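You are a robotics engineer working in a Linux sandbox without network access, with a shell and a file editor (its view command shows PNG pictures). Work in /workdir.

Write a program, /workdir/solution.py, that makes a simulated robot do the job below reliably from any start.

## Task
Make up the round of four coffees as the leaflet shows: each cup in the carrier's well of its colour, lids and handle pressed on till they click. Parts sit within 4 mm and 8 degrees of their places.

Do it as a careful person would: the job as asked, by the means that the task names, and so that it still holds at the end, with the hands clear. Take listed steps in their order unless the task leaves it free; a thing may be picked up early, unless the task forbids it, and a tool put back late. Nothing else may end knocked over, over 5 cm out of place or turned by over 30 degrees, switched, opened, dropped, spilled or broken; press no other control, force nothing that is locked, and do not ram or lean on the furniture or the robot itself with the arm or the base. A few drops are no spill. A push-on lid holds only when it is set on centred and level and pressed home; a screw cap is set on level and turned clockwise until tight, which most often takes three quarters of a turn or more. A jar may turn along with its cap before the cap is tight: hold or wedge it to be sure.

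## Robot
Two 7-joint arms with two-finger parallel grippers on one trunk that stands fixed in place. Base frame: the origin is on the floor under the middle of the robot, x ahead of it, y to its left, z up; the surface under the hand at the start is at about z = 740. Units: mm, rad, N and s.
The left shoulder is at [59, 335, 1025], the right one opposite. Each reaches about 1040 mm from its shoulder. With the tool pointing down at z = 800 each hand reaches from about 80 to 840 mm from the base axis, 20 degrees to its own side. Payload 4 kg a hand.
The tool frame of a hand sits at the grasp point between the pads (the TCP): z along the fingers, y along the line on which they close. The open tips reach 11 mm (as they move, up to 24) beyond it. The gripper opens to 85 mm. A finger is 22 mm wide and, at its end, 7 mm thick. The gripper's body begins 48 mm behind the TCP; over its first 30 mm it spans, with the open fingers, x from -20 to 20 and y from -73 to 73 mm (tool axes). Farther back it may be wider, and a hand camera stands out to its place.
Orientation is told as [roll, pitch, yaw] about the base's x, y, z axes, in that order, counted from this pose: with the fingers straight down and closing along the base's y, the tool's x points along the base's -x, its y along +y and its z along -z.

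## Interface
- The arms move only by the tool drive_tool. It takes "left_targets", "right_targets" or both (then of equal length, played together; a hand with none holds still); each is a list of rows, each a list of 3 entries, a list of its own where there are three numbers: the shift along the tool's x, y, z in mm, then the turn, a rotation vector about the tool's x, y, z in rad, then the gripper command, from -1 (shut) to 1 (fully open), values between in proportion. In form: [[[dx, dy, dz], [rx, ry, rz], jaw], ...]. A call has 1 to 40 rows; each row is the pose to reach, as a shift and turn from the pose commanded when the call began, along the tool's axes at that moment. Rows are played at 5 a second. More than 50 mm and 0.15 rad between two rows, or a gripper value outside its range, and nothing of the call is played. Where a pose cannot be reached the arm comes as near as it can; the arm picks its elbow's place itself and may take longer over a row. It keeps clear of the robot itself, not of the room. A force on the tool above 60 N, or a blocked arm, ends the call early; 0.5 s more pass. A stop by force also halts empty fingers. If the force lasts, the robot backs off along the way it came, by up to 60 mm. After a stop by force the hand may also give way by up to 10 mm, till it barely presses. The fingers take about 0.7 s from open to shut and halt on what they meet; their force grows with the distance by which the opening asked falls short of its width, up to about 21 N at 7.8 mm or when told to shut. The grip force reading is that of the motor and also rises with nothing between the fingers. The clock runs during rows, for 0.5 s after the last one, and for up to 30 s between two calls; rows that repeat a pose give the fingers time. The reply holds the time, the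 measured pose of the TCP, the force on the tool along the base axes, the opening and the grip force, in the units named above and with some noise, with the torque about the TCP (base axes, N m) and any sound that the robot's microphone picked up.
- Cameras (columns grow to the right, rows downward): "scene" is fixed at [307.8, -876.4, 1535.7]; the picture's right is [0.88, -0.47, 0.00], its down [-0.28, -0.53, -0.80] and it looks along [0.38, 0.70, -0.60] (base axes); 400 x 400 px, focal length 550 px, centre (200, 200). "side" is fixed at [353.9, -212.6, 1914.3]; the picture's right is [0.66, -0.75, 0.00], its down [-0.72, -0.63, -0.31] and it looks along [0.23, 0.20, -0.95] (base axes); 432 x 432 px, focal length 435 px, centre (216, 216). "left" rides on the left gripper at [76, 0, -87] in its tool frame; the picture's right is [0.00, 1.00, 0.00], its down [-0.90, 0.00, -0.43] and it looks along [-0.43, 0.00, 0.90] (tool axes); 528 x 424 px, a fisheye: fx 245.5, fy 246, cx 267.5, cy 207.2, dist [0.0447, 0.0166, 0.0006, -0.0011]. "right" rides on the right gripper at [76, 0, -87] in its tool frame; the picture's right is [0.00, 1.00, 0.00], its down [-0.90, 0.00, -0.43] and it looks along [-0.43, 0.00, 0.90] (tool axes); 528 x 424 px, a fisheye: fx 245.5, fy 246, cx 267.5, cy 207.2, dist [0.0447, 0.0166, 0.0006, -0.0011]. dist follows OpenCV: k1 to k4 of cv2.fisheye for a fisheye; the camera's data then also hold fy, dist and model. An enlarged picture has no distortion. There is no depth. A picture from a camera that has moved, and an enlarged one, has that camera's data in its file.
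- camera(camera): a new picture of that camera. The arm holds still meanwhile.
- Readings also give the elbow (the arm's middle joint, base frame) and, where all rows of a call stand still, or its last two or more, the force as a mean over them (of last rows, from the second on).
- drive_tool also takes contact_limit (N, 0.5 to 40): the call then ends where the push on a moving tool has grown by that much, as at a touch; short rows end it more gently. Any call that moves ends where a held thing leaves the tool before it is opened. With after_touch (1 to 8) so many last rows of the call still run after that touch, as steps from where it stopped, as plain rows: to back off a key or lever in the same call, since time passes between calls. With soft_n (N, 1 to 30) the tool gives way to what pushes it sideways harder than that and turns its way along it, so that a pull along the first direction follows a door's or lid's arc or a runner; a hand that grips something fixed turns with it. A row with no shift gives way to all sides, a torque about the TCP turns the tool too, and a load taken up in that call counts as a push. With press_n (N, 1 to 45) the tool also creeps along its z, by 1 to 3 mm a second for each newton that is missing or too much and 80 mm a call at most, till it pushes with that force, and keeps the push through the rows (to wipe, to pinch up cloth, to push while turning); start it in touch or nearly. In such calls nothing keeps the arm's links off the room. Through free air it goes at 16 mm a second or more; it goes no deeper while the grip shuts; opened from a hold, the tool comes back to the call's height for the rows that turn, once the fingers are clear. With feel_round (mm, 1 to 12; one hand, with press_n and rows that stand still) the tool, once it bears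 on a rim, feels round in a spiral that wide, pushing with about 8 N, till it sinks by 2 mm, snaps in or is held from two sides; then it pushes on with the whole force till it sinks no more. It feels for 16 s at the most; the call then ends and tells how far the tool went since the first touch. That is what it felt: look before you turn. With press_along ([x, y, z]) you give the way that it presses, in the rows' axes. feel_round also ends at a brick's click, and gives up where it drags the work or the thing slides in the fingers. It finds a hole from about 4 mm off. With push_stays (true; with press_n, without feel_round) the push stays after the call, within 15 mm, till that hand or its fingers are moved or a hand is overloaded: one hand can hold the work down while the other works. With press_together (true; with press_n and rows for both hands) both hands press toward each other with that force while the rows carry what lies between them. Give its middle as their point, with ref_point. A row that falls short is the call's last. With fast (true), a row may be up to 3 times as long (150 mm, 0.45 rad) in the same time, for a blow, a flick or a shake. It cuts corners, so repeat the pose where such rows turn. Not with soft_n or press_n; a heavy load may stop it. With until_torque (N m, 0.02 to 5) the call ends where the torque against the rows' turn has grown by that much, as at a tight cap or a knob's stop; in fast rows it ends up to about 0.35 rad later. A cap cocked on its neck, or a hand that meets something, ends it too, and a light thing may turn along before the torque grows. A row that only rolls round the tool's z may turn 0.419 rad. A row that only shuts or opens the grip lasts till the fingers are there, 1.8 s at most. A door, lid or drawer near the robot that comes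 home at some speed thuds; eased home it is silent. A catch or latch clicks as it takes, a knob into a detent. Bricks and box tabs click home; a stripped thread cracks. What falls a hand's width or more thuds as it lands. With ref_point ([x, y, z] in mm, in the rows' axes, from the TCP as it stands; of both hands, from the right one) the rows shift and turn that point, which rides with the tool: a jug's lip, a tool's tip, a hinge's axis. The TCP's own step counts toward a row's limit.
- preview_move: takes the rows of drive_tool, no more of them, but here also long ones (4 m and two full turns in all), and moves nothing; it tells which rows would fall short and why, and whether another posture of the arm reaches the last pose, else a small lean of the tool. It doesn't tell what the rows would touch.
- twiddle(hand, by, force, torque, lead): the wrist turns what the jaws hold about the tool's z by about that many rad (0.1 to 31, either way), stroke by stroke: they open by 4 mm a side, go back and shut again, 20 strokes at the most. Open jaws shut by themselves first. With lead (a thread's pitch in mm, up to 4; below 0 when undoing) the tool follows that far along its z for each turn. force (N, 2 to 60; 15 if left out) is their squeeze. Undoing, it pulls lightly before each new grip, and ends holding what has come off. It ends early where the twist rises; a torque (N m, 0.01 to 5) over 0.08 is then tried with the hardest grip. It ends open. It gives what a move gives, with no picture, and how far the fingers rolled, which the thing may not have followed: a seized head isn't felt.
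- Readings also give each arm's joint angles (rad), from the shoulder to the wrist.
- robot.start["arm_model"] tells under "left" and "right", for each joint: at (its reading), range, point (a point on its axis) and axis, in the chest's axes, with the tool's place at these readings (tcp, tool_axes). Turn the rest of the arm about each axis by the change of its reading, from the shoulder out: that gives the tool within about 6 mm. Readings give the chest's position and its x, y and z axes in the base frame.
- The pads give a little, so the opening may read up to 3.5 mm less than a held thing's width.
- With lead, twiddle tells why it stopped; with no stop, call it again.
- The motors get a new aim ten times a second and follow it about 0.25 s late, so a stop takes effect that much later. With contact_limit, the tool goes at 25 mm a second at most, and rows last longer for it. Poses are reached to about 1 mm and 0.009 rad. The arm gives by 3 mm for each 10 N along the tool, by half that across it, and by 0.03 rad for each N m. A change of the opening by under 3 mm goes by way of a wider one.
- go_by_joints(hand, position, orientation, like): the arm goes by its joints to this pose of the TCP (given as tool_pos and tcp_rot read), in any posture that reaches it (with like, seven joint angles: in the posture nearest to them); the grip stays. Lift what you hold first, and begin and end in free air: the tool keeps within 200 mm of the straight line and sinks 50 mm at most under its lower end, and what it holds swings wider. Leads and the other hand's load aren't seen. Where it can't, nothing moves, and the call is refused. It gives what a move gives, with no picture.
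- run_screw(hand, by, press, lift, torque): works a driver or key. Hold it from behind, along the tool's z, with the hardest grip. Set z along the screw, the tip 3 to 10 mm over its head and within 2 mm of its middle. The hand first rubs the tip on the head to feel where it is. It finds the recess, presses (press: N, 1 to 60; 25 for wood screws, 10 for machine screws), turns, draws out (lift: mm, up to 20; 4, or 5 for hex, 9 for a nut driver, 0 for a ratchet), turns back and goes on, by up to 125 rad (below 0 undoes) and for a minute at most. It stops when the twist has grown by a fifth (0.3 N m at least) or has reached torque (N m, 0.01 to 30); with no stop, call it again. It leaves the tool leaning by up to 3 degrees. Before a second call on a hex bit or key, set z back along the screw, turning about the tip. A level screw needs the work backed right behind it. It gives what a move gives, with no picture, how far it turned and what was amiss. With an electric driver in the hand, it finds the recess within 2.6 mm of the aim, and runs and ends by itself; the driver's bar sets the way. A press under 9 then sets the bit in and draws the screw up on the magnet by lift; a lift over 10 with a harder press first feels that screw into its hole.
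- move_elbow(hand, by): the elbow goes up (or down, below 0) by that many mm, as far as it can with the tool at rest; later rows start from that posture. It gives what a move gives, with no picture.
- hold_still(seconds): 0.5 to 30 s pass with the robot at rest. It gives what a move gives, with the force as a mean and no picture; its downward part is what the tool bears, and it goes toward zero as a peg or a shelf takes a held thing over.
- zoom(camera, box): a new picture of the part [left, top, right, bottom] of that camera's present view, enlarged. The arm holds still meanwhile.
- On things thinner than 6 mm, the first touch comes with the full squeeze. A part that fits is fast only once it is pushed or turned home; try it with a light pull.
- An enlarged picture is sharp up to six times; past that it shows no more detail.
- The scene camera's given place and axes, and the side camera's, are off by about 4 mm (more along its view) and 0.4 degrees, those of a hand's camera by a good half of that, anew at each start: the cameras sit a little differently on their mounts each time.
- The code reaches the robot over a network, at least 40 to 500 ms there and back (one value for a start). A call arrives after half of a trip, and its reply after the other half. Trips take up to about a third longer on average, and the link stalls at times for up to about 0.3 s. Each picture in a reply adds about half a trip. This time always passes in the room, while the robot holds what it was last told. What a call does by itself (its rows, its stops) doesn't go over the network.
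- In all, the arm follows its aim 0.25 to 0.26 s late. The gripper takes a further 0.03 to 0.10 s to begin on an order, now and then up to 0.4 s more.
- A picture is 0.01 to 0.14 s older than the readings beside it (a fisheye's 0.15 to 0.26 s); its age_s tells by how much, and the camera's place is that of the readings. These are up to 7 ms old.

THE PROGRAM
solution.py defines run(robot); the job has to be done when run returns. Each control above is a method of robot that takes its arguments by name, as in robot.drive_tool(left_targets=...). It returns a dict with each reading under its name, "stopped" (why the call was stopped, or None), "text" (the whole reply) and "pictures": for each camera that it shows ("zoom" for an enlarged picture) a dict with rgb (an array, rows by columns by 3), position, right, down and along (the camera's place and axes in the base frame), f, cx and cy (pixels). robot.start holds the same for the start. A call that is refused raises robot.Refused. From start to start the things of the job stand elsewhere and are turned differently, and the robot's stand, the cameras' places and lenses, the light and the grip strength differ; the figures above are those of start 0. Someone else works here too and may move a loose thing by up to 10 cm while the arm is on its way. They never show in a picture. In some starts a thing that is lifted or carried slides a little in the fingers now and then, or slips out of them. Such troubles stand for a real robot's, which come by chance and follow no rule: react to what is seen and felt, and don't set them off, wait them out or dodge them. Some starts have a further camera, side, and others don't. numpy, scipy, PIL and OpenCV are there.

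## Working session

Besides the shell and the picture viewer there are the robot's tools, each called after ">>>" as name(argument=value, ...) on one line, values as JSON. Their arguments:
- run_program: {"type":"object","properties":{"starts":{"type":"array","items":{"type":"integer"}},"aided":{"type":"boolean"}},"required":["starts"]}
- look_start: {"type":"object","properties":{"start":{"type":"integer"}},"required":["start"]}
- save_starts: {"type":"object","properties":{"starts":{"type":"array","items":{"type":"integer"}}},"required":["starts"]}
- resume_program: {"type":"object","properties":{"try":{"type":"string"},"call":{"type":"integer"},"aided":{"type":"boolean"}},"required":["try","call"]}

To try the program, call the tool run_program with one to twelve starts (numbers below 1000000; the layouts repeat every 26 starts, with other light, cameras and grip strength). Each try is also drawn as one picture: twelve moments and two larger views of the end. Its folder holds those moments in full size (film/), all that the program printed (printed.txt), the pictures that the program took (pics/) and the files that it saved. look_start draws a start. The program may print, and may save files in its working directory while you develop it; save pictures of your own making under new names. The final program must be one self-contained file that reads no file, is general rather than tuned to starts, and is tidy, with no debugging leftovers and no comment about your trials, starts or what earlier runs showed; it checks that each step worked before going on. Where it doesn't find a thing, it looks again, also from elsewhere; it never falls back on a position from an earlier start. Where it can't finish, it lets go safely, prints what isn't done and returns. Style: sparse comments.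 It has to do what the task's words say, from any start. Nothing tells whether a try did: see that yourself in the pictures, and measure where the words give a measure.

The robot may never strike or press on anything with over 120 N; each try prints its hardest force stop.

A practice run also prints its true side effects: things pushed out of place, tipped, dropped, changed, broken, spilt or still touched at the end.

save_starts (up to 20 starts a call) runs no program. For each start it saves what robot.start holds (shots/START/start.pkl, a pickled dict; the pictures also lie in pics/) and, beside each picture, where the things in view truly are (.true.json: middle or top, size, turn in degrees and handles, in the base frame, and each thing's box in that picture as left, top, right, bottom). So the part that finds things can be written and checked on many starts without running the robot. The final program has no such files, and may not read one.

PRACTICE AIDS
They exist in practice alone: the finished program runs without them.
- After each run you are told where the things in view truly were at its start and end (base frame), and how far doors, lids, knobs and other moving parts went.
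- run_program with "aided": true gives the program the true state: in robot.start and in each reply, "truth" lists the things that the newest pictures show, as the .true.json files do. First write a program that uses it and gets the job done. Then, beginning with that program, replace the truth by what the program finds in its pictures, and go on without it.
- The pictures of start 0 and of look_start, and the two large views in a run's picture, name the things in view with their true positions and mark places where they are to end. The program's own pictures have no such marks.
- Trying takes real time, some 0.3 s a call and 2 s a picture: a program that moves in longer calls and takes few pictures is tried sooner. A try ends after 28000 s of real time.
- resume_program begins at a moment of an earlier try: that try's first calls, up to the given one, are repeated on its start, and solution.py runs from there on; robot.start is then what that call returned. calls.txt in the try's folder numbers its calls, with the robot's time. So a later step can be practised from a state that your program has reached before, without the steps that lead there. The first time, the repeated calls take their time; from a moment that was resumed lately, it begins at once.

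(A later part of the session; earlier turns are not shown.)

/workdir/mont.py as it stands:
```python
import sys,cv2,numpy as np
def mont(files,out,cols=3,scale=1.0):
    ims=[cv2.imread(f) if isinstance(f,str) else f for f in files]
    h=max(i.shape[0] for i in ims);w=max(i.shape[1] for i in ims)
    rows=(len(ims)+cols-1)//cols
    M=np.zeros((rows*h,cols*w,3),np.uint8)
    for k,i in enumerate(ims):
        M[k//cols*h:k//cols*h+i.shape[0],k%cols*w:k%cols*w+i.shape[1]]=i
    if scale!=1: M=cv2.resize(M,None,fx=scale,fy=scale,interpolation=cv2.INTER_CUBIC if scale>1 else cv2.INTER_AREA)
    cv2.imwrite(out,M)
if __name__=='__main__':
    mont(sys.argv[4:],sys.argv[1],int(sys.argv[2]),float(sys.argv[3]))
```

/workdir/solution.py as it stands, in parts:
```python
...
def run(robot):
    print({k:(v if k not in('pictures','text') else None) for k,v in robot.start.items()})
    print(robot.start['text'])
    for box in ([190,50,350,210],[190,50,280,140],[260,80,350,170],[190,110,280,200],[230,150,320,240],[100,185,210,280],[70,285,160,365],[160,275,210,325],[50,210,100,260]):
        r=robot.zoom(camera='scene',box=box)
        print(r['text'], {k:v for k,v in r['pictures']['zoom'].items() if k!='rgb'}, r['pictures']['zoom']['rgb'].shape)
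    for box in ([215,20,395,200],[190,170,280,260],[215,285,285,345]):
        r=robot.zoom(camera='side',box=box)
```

View /workdir/tmp/a.png

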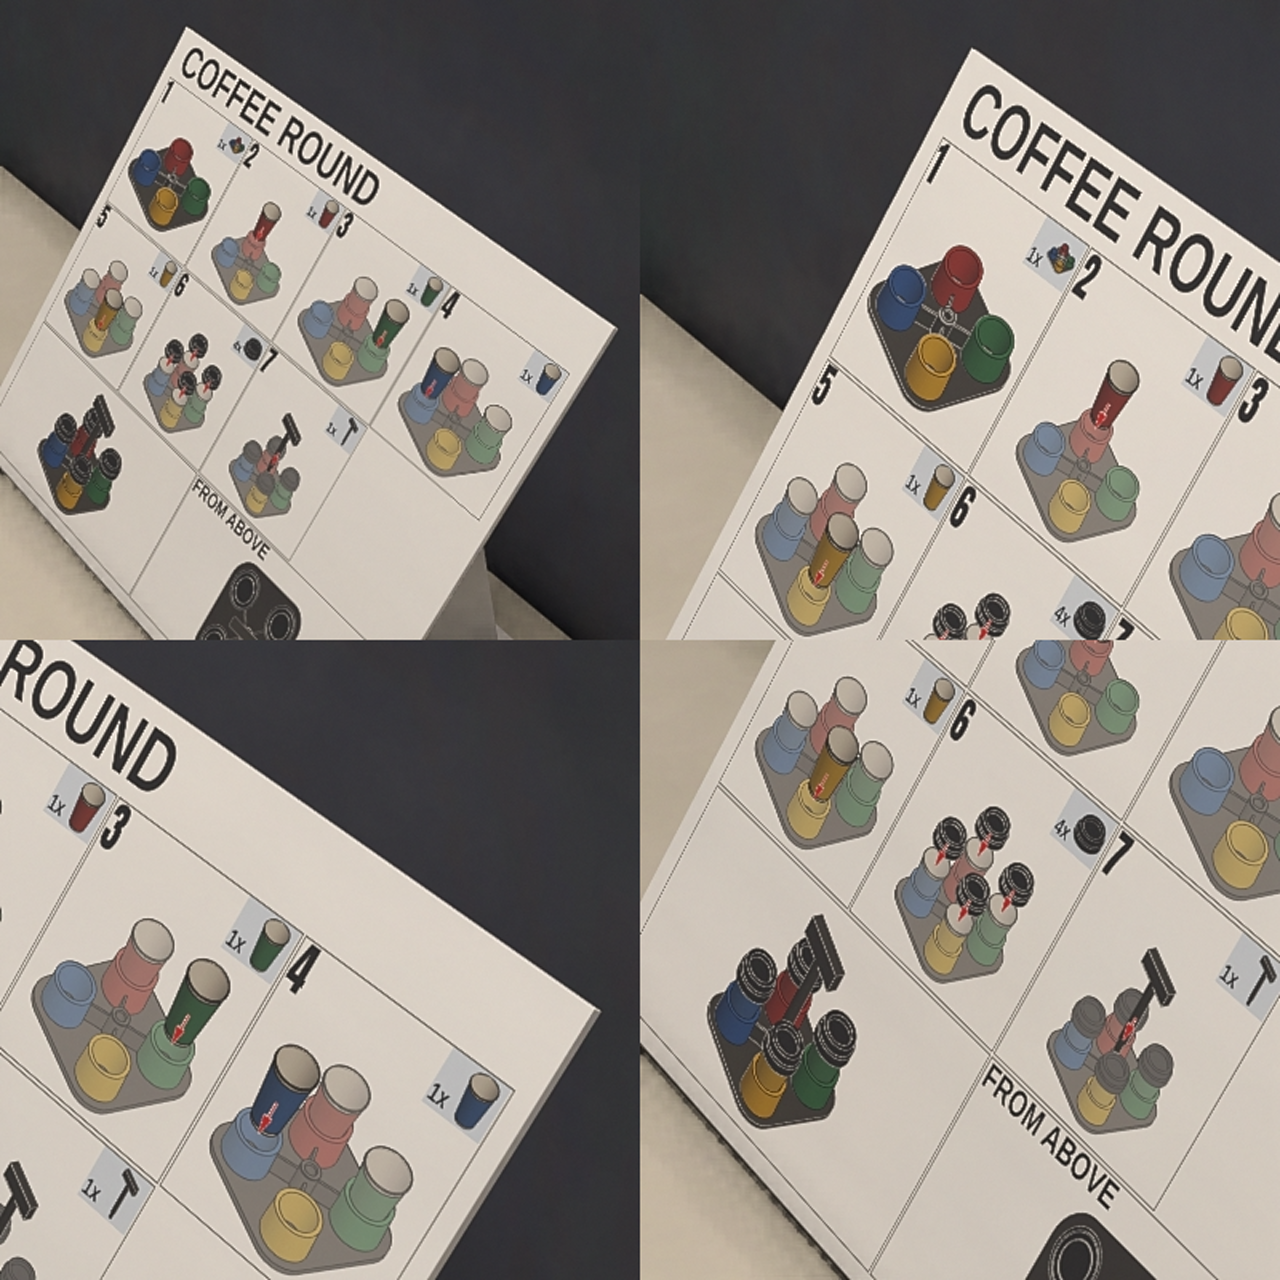

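View /workdir/tmp/b.png

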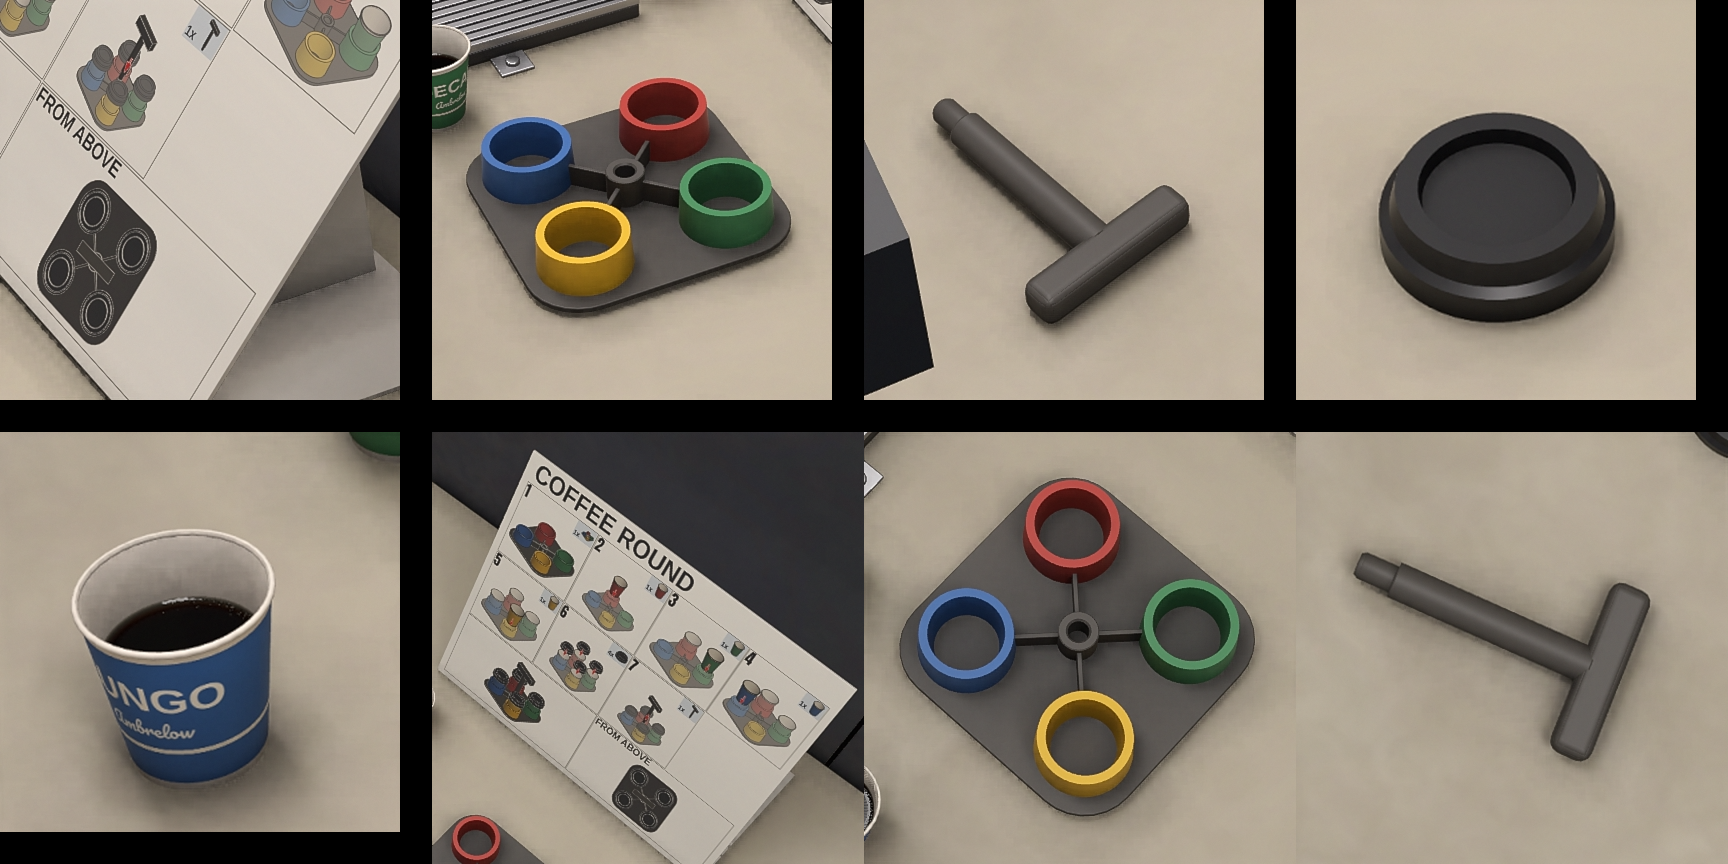

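```bash
cd /workdir; ls shots/0/pics shots/1/pics; python3 mont.py tmp/a.png 4 1.1 $(for i in 1 2 3 4 5 6 7 8 9 10 11 12; do echo shots/$i/pics/000_scene.png; done)
cat > tmp/s.py <<'E'
import pickle,json,glob,numpy as np
for i in range(20):
    s=pickle.load(open(f'shots/{i}/start.pkl','rb'))
    print(i,list(s['pictures']),'L',s['left_tool_pos'],s['left_tcp_rot'],'R',s['right_tool_pos'],s['right_tcp_rot'],s['chest position'],'scene',s['pictures']['scene']['position'],s['pictures']['scene']['f'],s['pictures']['scene']['rgb'].shape,s['pictures']['left']['rgb'].shape)
    T={}
    for f in glob.glob(f'shots/{i}/pics/*.true.json'):
        for t in json.load(open(f))['things']:
            T[(t['name'],tuple(t['centre']))]=t
    print('   ','; '.join(f"{t['name'].replace('espresso ','')} {[int(x) for x in t['centre']]} {int(t['yaw'])}" for k,t in sorted(T.items())))
    print('   ',{(t['name'].split()[-1],tuple(t['size']),t['tilt']) for t in T.values()})
E
python3 tmp/s.py
```

```text
shots/0/pics:
000_left.json
000_left.png
000_left.true.json
000_right.json
000_right.png
000_right.true.json
000_scene.json
000_scene.png
000_scene.true.json
000_side.json
000_side.png
000_side.true.json

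shots/1/pics:
000_left.json
000_left.png
000_left.true.json
000_right.json
000_right.png
000_right.true.json
000_scene.json
000_scene.png
000_scene.true.json
000_side.json
000_side.png
000_side.true.json
0 ['scene', 'right', 'left', 'side'] L [496.1, 220.9, 997.0] [-0.002, 0.0, 0.0] R [310.3, -571.7, 1080.3] [0.0, 0.0, 0.0] [-0.1, 0.1, 1025.0] scene [ 307.8 -876.4 1535.7] 549.5 (400, 400, 3) (424, 528, 3)
    blue cup [501, 34, 767] 42; carrier handle [488, -196, 748] 17; cup carrier [672, 1, 755] -91; lid [638, -220, 748] -32; lid [748, -403, 748] -131; lid [772, -179, 748] -179; lid [915, -269, 748] 106; green cup [601, 141, 767] -72; red cup [800, 215, 767] -83; yellow cup [635, 320, 785] 62
    {('lid', (57.0, 57.0, 16.0), 0), ('carrier', (168.0, 168.0, 31.0), 0), ('cup', (51.0, 50.0, 54.0), 0), ('handle', (76.0, 16.0, 121.0), 90)}
1 ['scene', 'right', 'left', 'side'] L [517.2, 166.6, 1013.0] [0.0, 0.0, 0.0] R [524.1, -344.7, 992.8] [0.0, -0.002, 0.0] [-0.1, 0.2, 1024.7] scene [ 826.3 -791.2 1408.4] 438.0 (400, 400, 3) (424, 528, 3)
    blue cup [481, 229, 767] -135; carrier handle [440, -135, 748] 38; cup carrier [647, -42, 755] -70; lid [488, -341, 748] -77; lid [613, -252, 748] -139; lid [735, -299, 748] -17; lid [869, -303, 748] 164; green cup [474, 59, 767] -165; red cup [583, 150, 785] 171; yellow cup [600, 272, 785] -166
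    {('lid', (57.0, 57.0, 16.0), 0), ('carrier', (168.0, 168.0, 31.0), 0), ('cup', (51.0, 50.0, 54.0), 0), ('handle', (76.0, 16.0, 121.0), 90)}
2 ['scene', 'right', 'left', 'side'] L [421.8, 182.5, 1079.5] [0.0, 0.0, 0.0] R [427.7, -169.7, 1074.2] [0.002, -0.002, 0.0] [0.0, -0.0, 1024.8] scene [-157.3 1250.3 1865.2] 549.5 (400, 400, 3) (424, 528, 3)
    blue cup [437, 16, 767] -154; carrier handle [445, -182, 748] -22; cup carrier [598, 7, 755] -90; lid [530, -361, 748] -1; lid [613, -188, 748] 141; lid [741, -131, 748] 175; lid [788, -326, 748] 104; green cup [744, 101, 767] 105; red cup [479, 148, 767] -17; yellow cup [506, 399, 767] 178
    {('lid', (57.0, 57.0, 16.0), 0), ('carrier', (168.0, 168.0, 31.0), 0), ('cup', (51.0, 50.0, 54.0), 0), ('handle', (76.0, 16.0, 121.0), 90)}
3 ['scene', 'right', 'left', 'side'] L [514.8, 173.3, 1027.0] [0.0, 0.0, 0.0] R [441.6, -316.6, 1069.0] [0.0, 0.0, 0.0] [0.0, -0.1, 1024.7] scene [ 716.4 -630.8 1583.9] 384.4 (400, 400, 3) (424, 528, 3)
    blue cup [487, 57, 767] -39; carrier handle [441, -281, 748] -12; cup carrier [689, -89, 755] -96; lid [458, -132, 748] -114; lid [551, 14, 748] -6; lid [675, -396, 748] -49; lid [702, -289, 748] -42; green cup [540, -83, 767] -67; red cup [467, 206, 767] 43; yellow cup [740, 234, 767] -24
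    {('lid', (57.0, 57.0, 16.0), 0), ('carrier', (168.0, 168.0, 31.0), 0), ('cup', (51.0, 50.0, 54.0), 0), ('handle', (76.0, 16.0, 121.0), 90)}
4 ['scene', 'right', 'left', 'side'] L [533.5, 103.0, 988.5] [0.0, 0.0, 0.002] R [463.6, -283.9, 1044.7] [0.0, 0.0, 0.0] [-0.0, -0.1, 1024.9] scene [ 828.8  473.6 1563.2] 430.9 (400, 400, 3) (424, 528, 3)
    blue cup [488, 280, 767] -31; carrier handle [489, -304, 748] -15; cup carrier [631, -36, 755] -103; lid [414, -71, 748] 114; lid [504, -463, 748] -141; lid [656, -202, 748] 109; lid [720, -407, 748] 38; green cup [765, 215, 767] 138; leaflet [873, -65, 873] -82; red cup [453, 150, 767] 79; yellow cup [479, 66, 767] -97
    {('leaflet', (420.0, 193.0, 265.0), 0), ('lid', (57.0, 57.0, 16.0), 0), ('cup', (51.0, 50.0, 54.0), 0), ('handle', (76.0, 16.0, 121.0), 90), ('carrier', (168.0, 168.0, 31.0), 0)}
5 ['scene', 'right', 'left', 'side'] L [445.3, 115.0, 1082.7] [0.0, 0.0, 0.0] R [464.6, -282.4, 1044.3] [0.0, 0.0, 0.0] [0.1, 0.0, 1024.8] scene [ 213.1  614.3 1461.8] 457.4 (400, 400, 3) (424, 528, 3)
    blue cup [656, 166, 785] 90; carrier handle [479, -315, 748] -22; cup carrier [534, -95, 755] -14; lid [627, -407, 748] 17; lid [634, -283, 748] 162; lid [700, -189, 748] -19; lid [704, -29, 748] -162; green cup [508, 312, 767] -155; red cup [559, 178, 785] -157; yellow cup [666, 249, 785] -153
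    {('lid', (57.0, 57.0, 16.0), 0), ('carrier', (168.0, 168.0, 31.0), 0), ('cup', (51.0, 50.0, 54.0), 0), ('handle', (76.0, 16.0, 121.0), 90)}
6 ['scene', 'right', 'left', 'side'] L [502.9, 206.0, 1019.5] [0.0, 0.0, 0.0] R [478.0, -258.7, 1019.1] [0.0, -0.002, 0.0] [-0.1, -0.0, 1024.8] scene [ 324.9  715.4 1463.2] 409.7 (400, 400, 3) (424, 528, 3)
    blue cup [545, 294, 767] 95; carrier handle [551, -184, 748] 13; cup carrier [665, 10, 755] -90; lid [499, -36, 748] -73; lid [509, -329, 748] 32; lid [673, -207, 748] -9; lid [934, -261, 748] -168; green cup [492, 121, 767] -56; red cup [804, 66, 767] -132; yellow cup [646, 322, 785] 33
    {('lid', (57.0, 57.0, 16.0), 0), ('carrier', (168.0, 168.0, 31.0), 0), ('cup', (51.0, 50.0, 54.0), 0), ('handle', (76.0, 16.0, 121.0), 90)}
7 ['scene', 'right', 'left', 'side'] L [509.8, 188.9, 982.6] [0.0, -0.002, 0.0] R [420.7, -186.4, 1076.4] [0.002, -0.002, 0.0] [0.2, -0.0, 1024.8] scene [   3.3 -908.  1688.5] 466.0 (400, 400, 3) (424, 528, 3)
    blue cup [693, -182, 767] 176; carrier handle [508, -190, 748] -36; cup carrier [623, -9, 755] -91; lid [599, -416, 748] 25; lid [645, -261, 748] 50; lid [704, -356, 748] -55; lid [886, -336, 748] -171; green cup [616, 246, 785] 2; red cup [616, 148, 785] -20; yellow cup [516, 220, 767] -148
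    {('lid', (57.0, 57.0, 16.0), 0), ('carrier', (168.0, 168.0, 31.0), 0), ('cup', (51.0, 50.0, 54.0), 0), ('handle', (76.0, 16.0, 121.0), 90)}
8 ['scene', 'right', 'left', 'side'] L [534.7, 96.4, 1003.8] [0.0, 0.0, 0.0] R [463.7, -283.7, 1024.2] [0.0, -0.002, 0.0] [-0.1, 0.1, 1024.7] scene [ 698.3 -734.5 1530.2] 454.6 (400, 400, 3) (424, 528, 3)
    blue cup [685, 105, 767] 133; carrier handle [528, -226, 748] -8; cup carrier [634, -56, 755] -89; lid [603, -347, 748] 165; lid [686, -201, 748] -133; lid [748, 98, 748] -167; lid [803, -338, 748] -154; green cup [478, 50, 767] -4; leaflet [905, -40, 873] -88; red cup [480, -99, 767] 88; yellow cup [548, 208, 785] -52
    {('leaflet', (420.0, 193.0, 265.0), 0), ('lid', (57.0, 57.0, 16.0), 0), ('cup', (51.0, 50.0, 54.0), 0), ('handle', (76.0, 16.0, 121.0), 90), ('carrier', (168.0, 168.0, 31.0), 0)}
9 ['scene', 'right', 'left', 'side'] L [516.8, 167.8, 984.4] [0.0, 0.0, 0.002] R [495.1, -224.5, 1051.0] [0.0, -0.002, 0.0] [0.1, -0.1, 1024.6] scene [ 759.8  908.9 1737.6] 549.5 (400, 400, 3) (424, 528, 3)
    blue cup [671, 60, 767] -37; carrier handle [600, -316, 748] -4; cup carrier [597, -109, 755] -91; lid [461, -457, 748] -24; lid [661, -453, 748] 65; lid [722, -297, 748] -55; lid [744, -96, 748] 10; green cup [555, 239, 785] -13; red cup [480, 28, 767] 118; yellow cup [700, 311, 767] -144
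    {('lid', (57.0, 57.0, 16.0), 0), ('carrier', (168.0, 168.0, 31.0), 0), ('cup', (51.0, 50.0, 54.0), 0), ('handle', (76.0, 16.0, 121.0), 90)}
10 ['scene', 'right', 'left', 'side'] L [457.0, 294.5, 1073.7] [0.0, -0.002, 0.002] R [497.7, -218.6, 995.0] [0.0, -0.002, 0.0] [0.0, -0.0, 1024.8] scene [ 676.8  715.3 1571.4] 402.5 (400, 400, 3) (424, 528, 3)
    blue cup [450, 201, 767] 37; carrier handle [497, -155, 748] -5; cup carrier [526, 41, 755] 98; lid [671, -307, 748] -38; lid [671, -191, 748] 73; lid [713, -14, 748] 71; lid [812, -294, 748] 3; green cup [536, 404, 785] 178; red cup [575, 185, 767] 88; yellow cup [628, 293, 785] 52
    {('lid', (57.0, 57.0, 16.0), 0), ('carrier', (168.0, 168.0, 31.0), 0), ('cup', (51.0, 50.0, 54.0), 0), ('handle', (76.0, 16.0, 121.0), 90)}
11 ['scene', 'right', 'left', 'side'] L [422.8, 180.0, 1077.3] [0.0, 0.0, 0.0] R [425.8, -174.0, 1087.6] [0.0, 0.0, 0.0] [-0.1, 0.1, 1024.7] scene [ 240.3 1108.2 1627.1] 549.5 (400, 400, 3) (424, 528, 3)
    blue cup [566, 403, 767] 131; carrier handle [491, -197, 748] 24; cup carrier [605, 7, 755] -153; lid [620, -377, 748] 30; lid [688, -159, 748] -173; lid [760, -243, 748] 98; lid [856, -371, 748] 125; green cup [713, 338, 785] -50; red cup [640, 200, 785] 104; yellow cup [530, 259, 767] -127
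    {('lid', (57.0, 57.0, 16.0), 0), ('carrier', (168.0, 168.0, 31.0), 0), ('cup', (51.0, 50.0, 54.0), 0), ('handle', (76.0, 16.0, 121.0), 90)}
12 ['scene', 'right', 'left', 'side'] L [528.9, 125.4, 993.9] [0.0, 0.0, 0.0] R [473.0, -267.9, 1073.0] [0.0, 0.0, 0.0] [-0.2, 0.2, 1024.8] scene [ 794.2 -741.9 1541.4] 409.9 (400, 400, 3) (424, 528, 3)
    blue cup [676, 221, 785] 122; carrier handle [662, -278, 748] 12; cup carrier [414, -53, 755] -152; lid [533, -301, 748] 173; lid [652, -3, 748] -53; lid [653, -404, 748] 93; lid [888, -313, 748] -74; green cup [764, 288, 767] -135; leaflet [889, -29, 873] -83; red cup [666, 302, 785] 174; yellow cup [456, 149, 767] 98
    {('leaflet', (420.0, 193.0, 265.0), 0), ('lid', (57.0, 57.0, 16.0), 0), ('cup', (51.0, 50.0, 54.0), 0), ('handle', (76.0, 16.0, 121.0), 90), ('carrier', (168.0, 168.0, 31.0), 0)}
13 ['scene', 'right', 'left', 'side'] L [522.9, 147.8, 989.8] [0.0, 0.0, 0.0] R [522.3, -347.3, 1022.9] [0.0, -0.002, 0.0] [0.0, -0.1, 1024.9] scene [ 310.  -899.6 1424.1] 401.1 (400, 400, 3) (424, 528, 3)
    blue cup [659, 243, 785] -6; carrier handle [412, -199, 748] 28; cup carrier [696, -132, 755] -94; lid [539, -108, 748] -177; lid [624, -324, 748] -3; lid [736, -483, 748] -163; lid [750, -311, 748] 35; green cup [475, 96, 767] 24; red cup [561, 315, 767] 39; yellow cup [599, 90, 785] 98
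    {('lid', (57.0, 57.0, 16.0), 0), ('carrier', (168.0, 168.0, 31.0), 0), ('cup', (51.0, 50.0, 54.0), 0), ('handle', (76.0, 16.0, 121.0), 90)}
14 ['scene', 'right', 'left', 'side'] L [449.5, 95.9, 1067.1] [0.0, 0.0, 0.0] R [446.2, -310.0, 1065.5] [0.0, 0.0, 0.0] [-0.1, 0.0, 1024.8] scene [ 856.6 -689.3 1608.7] 358.8 (400, 400, 3) (424, 528, 3)
    blue cup [754, 259, 767] -157; carrier handle [444, -280, 748] 9; cup carrier [446, -59, 755] -105; lid [574, -490, 748] -28; lid [603, -108, 748] -34; lid [680, -318, 748] 97; lid [865, -392, 748] 96; green cup [719, -47, 767] 141; red cup [573, 124, 785] 51; yellow cup [533, 318, 767] 78
    {('lid', (57.0, 57.0, 16.0), 0), ('carrier', (168.0, 168.0, 31.0), 0), ('cup', (51.0, 50.0, 54.0), 0), ('handle', (76.0, 16.0, 121.0), 90)}
15 ['scene', 'right', 'left', 'side'] L [438.8, 137.0, 1044.0] [0.0, 0.0, 0.0] R [462.4, -285.9, 1050.4] [0.0, 0.0, 0.0] [-0.0, 0.1, 1024.8] scene [ 647.2  465.7 1707.4] 401.8 (400, 400, 3) (424, 528, 3)
    blue cup [488, -136, 783] 146; carrier handle [446, -257, 748] -22; cup carrier [637, -31, 755] 5; lid [483, -114, 748] -99; lid [596, -412, 748] -116; lid [655, -322, 748] -82; lid [749, -459, 748] 108; green cup [534, 248, 785] -112; red cup [750, 309, 767] 87; yellow cup [760, 202, 767] 52
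    {('lid', (57.0, 57.0, 16.0), 0), ('cup', (51.0, 50.0, 54.0), 0), ('handle', (76.0, 16.0, 121.0), 90), ('carrier', (168.0, 168.0, 31.0), 0), ('cup', (51.0, 50.0, 54.0), 2)}
16 ['scene', 'right', 'left', 'side'] L [437.3, 142.0, 1065.5] [0.0, 0.0, 0.0] R [492.0, -231.5, 1068.5] [0.0, -0.002, 0.0] [-0.0, 0.1, 1024.9] scene [ 361.3 -789.2 1406. ] 409.2 (400, 400, 3) (424, 528, 3)
    blue cup [571, 292, 785] 139; carrier handle [651, -173, 748] 19; cup carrier [632, 2, 755] 2; lid [460, -80, 748] -22; lid [530, -368, 748] 106; lid [640, -362, 748] -175; lid [756, -315, 748] 114; green cup [768, 195, 767] 92; red cup [468, 133, 767] 168; yellow cup [457, 261, 767] 17
    {('lid', (57.0, 57.0, 16.0), 0), ('carrier', (168.0, 168.0, 31.0), 0), ('cup', (51.0, 50.0, 54.0), 0), ('handle', (76.0, 16.0, 121.0), 90)}
17 ['scene', 'right', 'left', 'side'] L [471.2, 270.8, 1015.8] [0.0, 0.0, 0.002] R [517.4, -166.6, 1033.2] [0.0, 0.0, 0.0] [0.1, 0.0, 1024.8] scene [ 799.7 1050.8 1764.2] 549.5 (400, 400, 3) (424, 528, 3)
    blue cup [640, 208, 769] -11; carrier handle [582, -140, 748] -36; cup carrier [486, 56, 755] 109; lid [697, 191, 748] -15; lid [713, 2, 748] -145; lid [720, 97, 748] -99; lid [824, -222, 748] 106; green cup [533, 415, 785] 12; red cup [744, 174, 767] 171; yellow cup [596, 309, 785] 171
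    {('lid', (57.0, 57.0, 16.0), 0), ('cup', (51.0, 50.0, 54.0), 0), ('cup', (51.0, 50.0, 54.0), 6), ('handle', (76.0, 16.0, 121.0), 90), ('carrier', (168.0, 168.0, 31.0), 0)}
18 ['scene', 'right', 'left', 'side'] L [444.9, 116.0, 1086.8] [0.0, 0.0, 0.0] R [416.8, -194.2, 1081.6] [0.0, 0.0, 0.0] [-0.0, 0.2, 1024.8] scene [ 369.3 -777.3 1531.7] 418.6 (400, 400, 3) (424, 528, 3)
    blue cup [561, 222, 785] 124; carrier handle [415, -168, 748] -3; cup carrier [642, -19, 755] -33; lid [546, -384, 748] 107; lid [554, -224, 748] 153; lid [724, -222, 748] 81; lid [749, -418, 748] -73; green cup [767, 245, 767] -25; red cup [652, 210, 785] 22; yellow cup [476, 114, 767] -167
    {('lid', (57.0, 57.0, 16.0), 0), ('carrier', (168.0, 168.0, 31.0), 0), ('cup', (51.0, 50.0, 54.0), 0), ('handle', (76.0, 16.0, 121.0), 90)}
19 ['scene', 'right', 'left', 'side'] L [457.5, 294.0, 1083.9] [0.0, -0.002, 0.002] R [504.2, -202.8, 1030.3] [0.0, 0.0, 0.002] [0.1, 0.0, 1024.8] scene [ 253.3 1123.4 1586.3] 549.5 (400, 400, 3) (424, 528, 3)
    blue cup [680, 353, 785] 73; carrier handle [525, -58, 748] -2; cup carrier [495, 137, 755] 107; lid [640, -40, 748] -103; lid [642, -194, 748] -85; lid [743, -58, 748] -45; lid [879, -189, 748] 176; green cup [575, 313, 785] 65; red cup [734, 86, 767] -27; yellow cup [727, 178, 767] -106
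    {('lid', (57.0, 57.0, 16.0), 0), ('carrier', (168.0, 168.0, 31.0), 0), ('cup', (51.0, 50.0, 54.0), 0), ('handle', (76.0, 16.0, 121.0), 90)}
```

View /workdir/tmp/a.png

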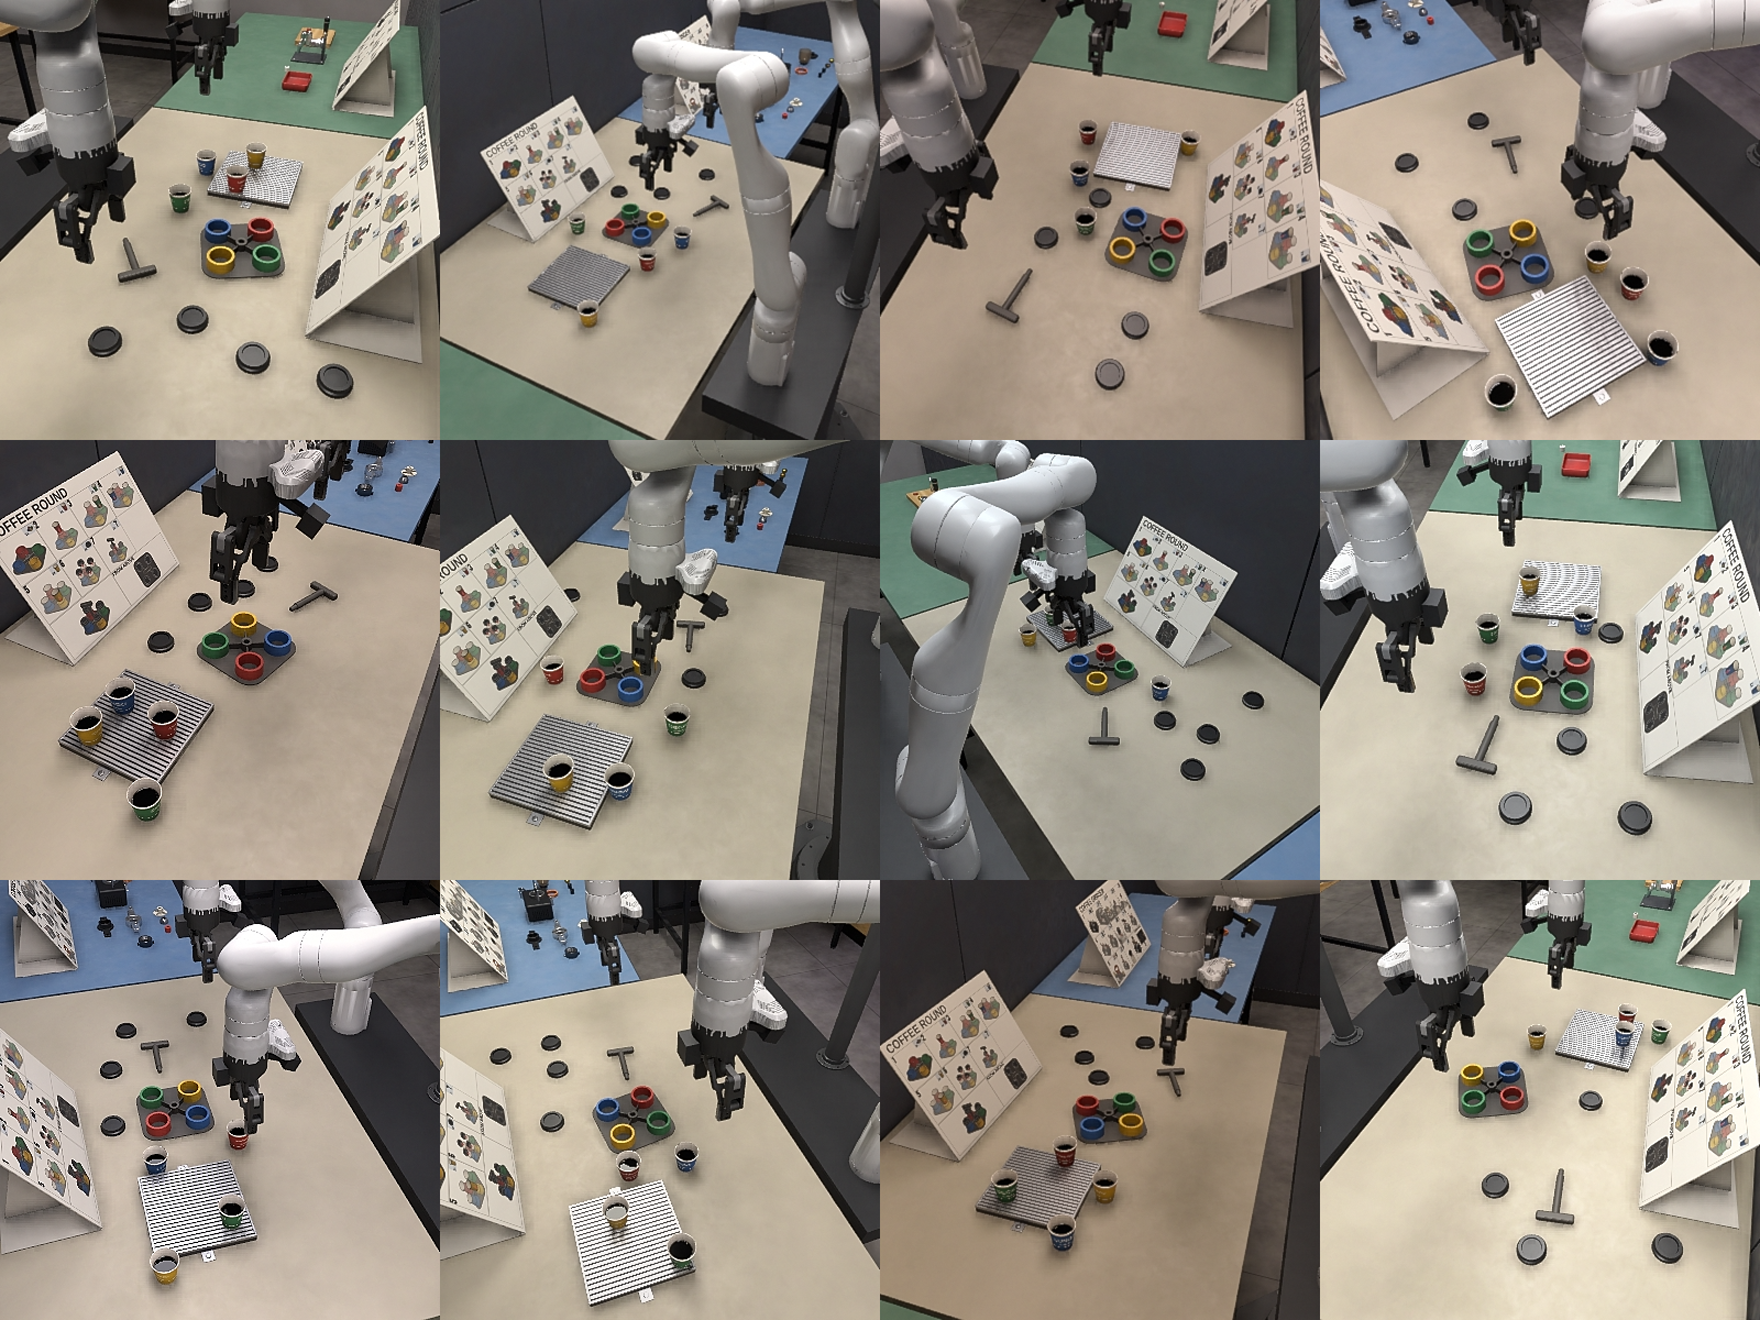

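```bash
cd /workdir; python3 mont.py tmp/a.png 4 1.1 $(for i in 13 14 15 16 17 18 19 ; do echo shots/$i/pics/000_scene.png; done) shots/15/pics/000_side.png;  python3 mont.py tmp/b.png 3 1.1 shots/15/pics/000_{left,right}.png  shots/17/pics/000_{left,right,side}.png shots/8/pics/000_left.png
python3 - <<'E'
import pickle
for i in range(20):
    s=pickle.load(open(f'/workdir/shots/{i}/start.pkl','rb'))
    p=s['pictures']
    print(i,p['side']['position'],p['side']['f'],p['side']['rgb'].shape,p['left']['f'],p['left']['cx'],p['left']['cy'],p['left']['dist'],p['right']['f'], s['left_joint angles'],s['right_joint angles'])
E
```

```text
0 [ 353.9 -212.6 1914.3] 435.4 (432, 432, 3) 245.5 267.5 207.2 [ 0.0447  0.0166  0.0006 -0.0011] 245.5 [-0.206, 0.463, -0.681, 1.532, 0.3, 1.251, 2.625] [-0.717, 0.089, 0.061, 1.655, -0.005, 1.398, -2.363]
1 [ 240.4 -211.1 1783.6] 418.7 (432, 432, 3) 245.5 267.5 207.2 [ 0.0447  0.0166  0.0006 -0.0011] 245.5 [-0.084, 0.546, -0.719, 1.368, 0.358, 1.36, 2.505] [-0.682, 0.681, -1.164, 1.484, 0.628, 1.388, 2.63]
2 [ 644.3  107.5 1864.3] 342.8 (432, 432, 3) 245.5 267.5 207.2 [ 0.0447  0.0166  0.0006 -0.0011] 245.5 [-0.091, 0.243, -0.613, 1.518, 0.141, 1.424, 2.613] [-0.19, 0.311, -0.819, 1.501, 0.227, 1.428, 2.505]
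3 [ 339.1  -62.4 1769.4] 437.4 (432, 432, 3) 245.5 267.5 207.2 [ 0.0447  0.0166  0.0006 -0.0011] 245.5 [0.049, 0.471, -0.454, 1.356, 0.204, 1.36, 2.639] [-0.881, 0.606, -1.564, 1.562, 0.607, 1.573, 2.464]
4 [ 191.6 -190.7 1769.2] 442.6 (432, 432, 3) 245.5 267.5 207.2 [ 0.0447  0.0166  0.0006 -0.0011] 245.5 [0.162, 0.613, -0.515, 1.271, 0.297, 1.332, 2.473] [-0.726, 0.635, -1.456, 1.553, 0.632, 1.517, 2.398]
5 [ 697.8  -32.9 1824.6] 369.7 (432, 432, 3) 245.5 267.5 207.2 [ 0.0447  0.0166  0.0006 -0.0011] 245.5 [0.241, 0.339, -0.389, 1.356, 0.127, 1.471, 2.519] [-0.719, 0.635, -1.45, 1.552, 0.632, 1.515, 2.398]
6 [ 802.9 -223.8 1819.5] 393.8 (432, 432, 3) 245.5 267.5 207.2 [ 0.0447  0.0166  0.0006 -0.0011] 245.5 [-0.147, 0.463, -0.651, 1.447, 0.283, 1.326, 2.62] [-0.618, 0.67, -1.382, 1.559, 0.661, 1.463, 2.344]
7 [ 331.1 -267.1 1783. ] 339.0 (432, 432, 3) 245.5 267.5 207.2 [ 0.0447  0.0166  0.0006 -0.0011] 245.5 [-0.187, 0.562, -0.799, 1.485, 0.412, 1.267, 2.482] [-0.358, 0.323, -1.005, 1.529, 0.274, 1.438, 2.482]
8 [ 278.   -65.9 1802. ] 503.9 (432, 432, 3) 245.5 267.5 207.2 [ 0.0447  0.0166  0.0006 -0.0011] 245.5 [0.192, 0.607, -0.49, 1.22, 0.278, 1.377, 2.482] [-0.726, 0.677, -1.475, 1.604, 0.677, 1.484, 2.353]
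9 [ 367.2  104.9 1845.9] 340.2 (432, 432, 3) 245.5 267.5 207.2 [ 0.0447  0.0166  0.0006 -0.0011] 245.5 [-0.161, 0.614, -0.862, 1.429, 0.469, 1.312, 2.41] [-0.415, 0.552, -1.108, 1.407, 0.49, 1.478, 2.466]
10 [ 205.2   54.5 1796.8] 384.0 (432, 432, 3) 245.5 267.5 207.2 [ 0.0447  0.0166  0.0006 -0.0011] 245.5 [-0.73, 0.461, -1.257, 1.503, 0.438, 1.494, 2.611] [-0.326, 0.541, -0.916, 1.527, 0.438, 1.292, 2.499]
11 [ 368.9  250.9 1868.7] 499.5 (432, 432, 3) 245.5 267.5 207.2 [ 0.0447  0.0166  0.0006 -0.0011] 245.5 [-0.091, 0.251, -0.623, 1.518, 0.147, 1.419, 2.602] [-0.187, 0.291, -0.798, 1.473, 0.208, 1.464, 2.531]
12 [ 259.  -943.3 1130. ] 349.9 (432, 432, 3) 245.5 267.5 207.2 [ 0.0447  0.0166  0.0006 -0.0011] 245.5 [0.101, 0.583, -0.541, 1.314, 0.297, 1.325, 2.499] [-0.648, 0.604, -1.41, 1.445, 0.595, 1.583, 2.421]
13 [ 228.9 -518.9 2146.5] 565.8 (432, 432, 3) 245.5 267.5 207.2 [ 0.0447  0.0166  0.0006 -0.0011] 245.5 [-0.005, 0.576, -0.648, 1.374, 0.347, 1.306, 2.485] [-0.709, 0.682, -1.246, 1.422, 0.644, 1.485, 2.627]
14 [ 181.7  242.  2139.9] 593.5 (432, 432, 3) 245.5 267.5 207.2 [ 0.0447  0.0166  0.0006 -0.0011] 245.5 [0.291, 0.375, -0.374, 1.353, 0.134, 1.438, 2.482] [-0.848, 0.609, -1.539, 1.559, 0.609, 1.562, 2.454]
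15 [ 200.6 -342.9 2162.4] 517.9 (432, 432, 3) 245.5 267.5 207.2 [ 0.0447  0.0166  0.0006 -0.0011] 245.5 [0.003, 0.361, -0.663, 1.504, 0.225, 1.354, 2.456] [-0.735, 0.623, -1.457, 1.545, 0.62, 1.525, 2.414]
16 [ 660.   257.9 1766.3] 387.2 (432, 432, 3) 245.5 267.5 207.2 [ 0.0447  0.0166  0.0006 -0.0011] 245.5 [-0.054, 0.354, -0.738, 1.459, 0.239, 1.419, 2.452] [-0.459, 0.56, -1.187, 1.375, 0.515, 1.538, 2.457]
17 [ 370.9   11.7 1852.5] 357.0 (432, 432, 3) 245.5 267.5 207.2 [ 0.0447  0.0166  0.0006 -0.0011] 245.5 [-0.611, 0.538, -1.185, 1.595, 0.508, 1.356, 2.505] [-0.077, 0.531, -0.712, 1.321, 0.34, 1.414, 2.522]
18 [ 829.5   14.3 1797.2] 441.8 (432, 432, 3) 245.5 267.5 207.2 [ 0.0447  0.0166  0.0006 -0.0011] 245.5 [0.22, 0.34, -0.421, 1.346, 0.136, 1.485, 2.512] [-0.497, 0.391, -1.239, 1.531, 0.37, 1.484, 2.393]
19 [ 555.9  -10.2 1847.2] 443.8 (432, 432, 3) 245.5 267.5 207.2 [ 0.0447  0.0166  0.0006 -0.0011] 245.5 [-0.728, 0.463, -1.274, 1.473, 0.442, 1.527, 2.608] [-0.25, 0.515, -0.864, 1.41, 0.391, 1.393, 2.524]
```

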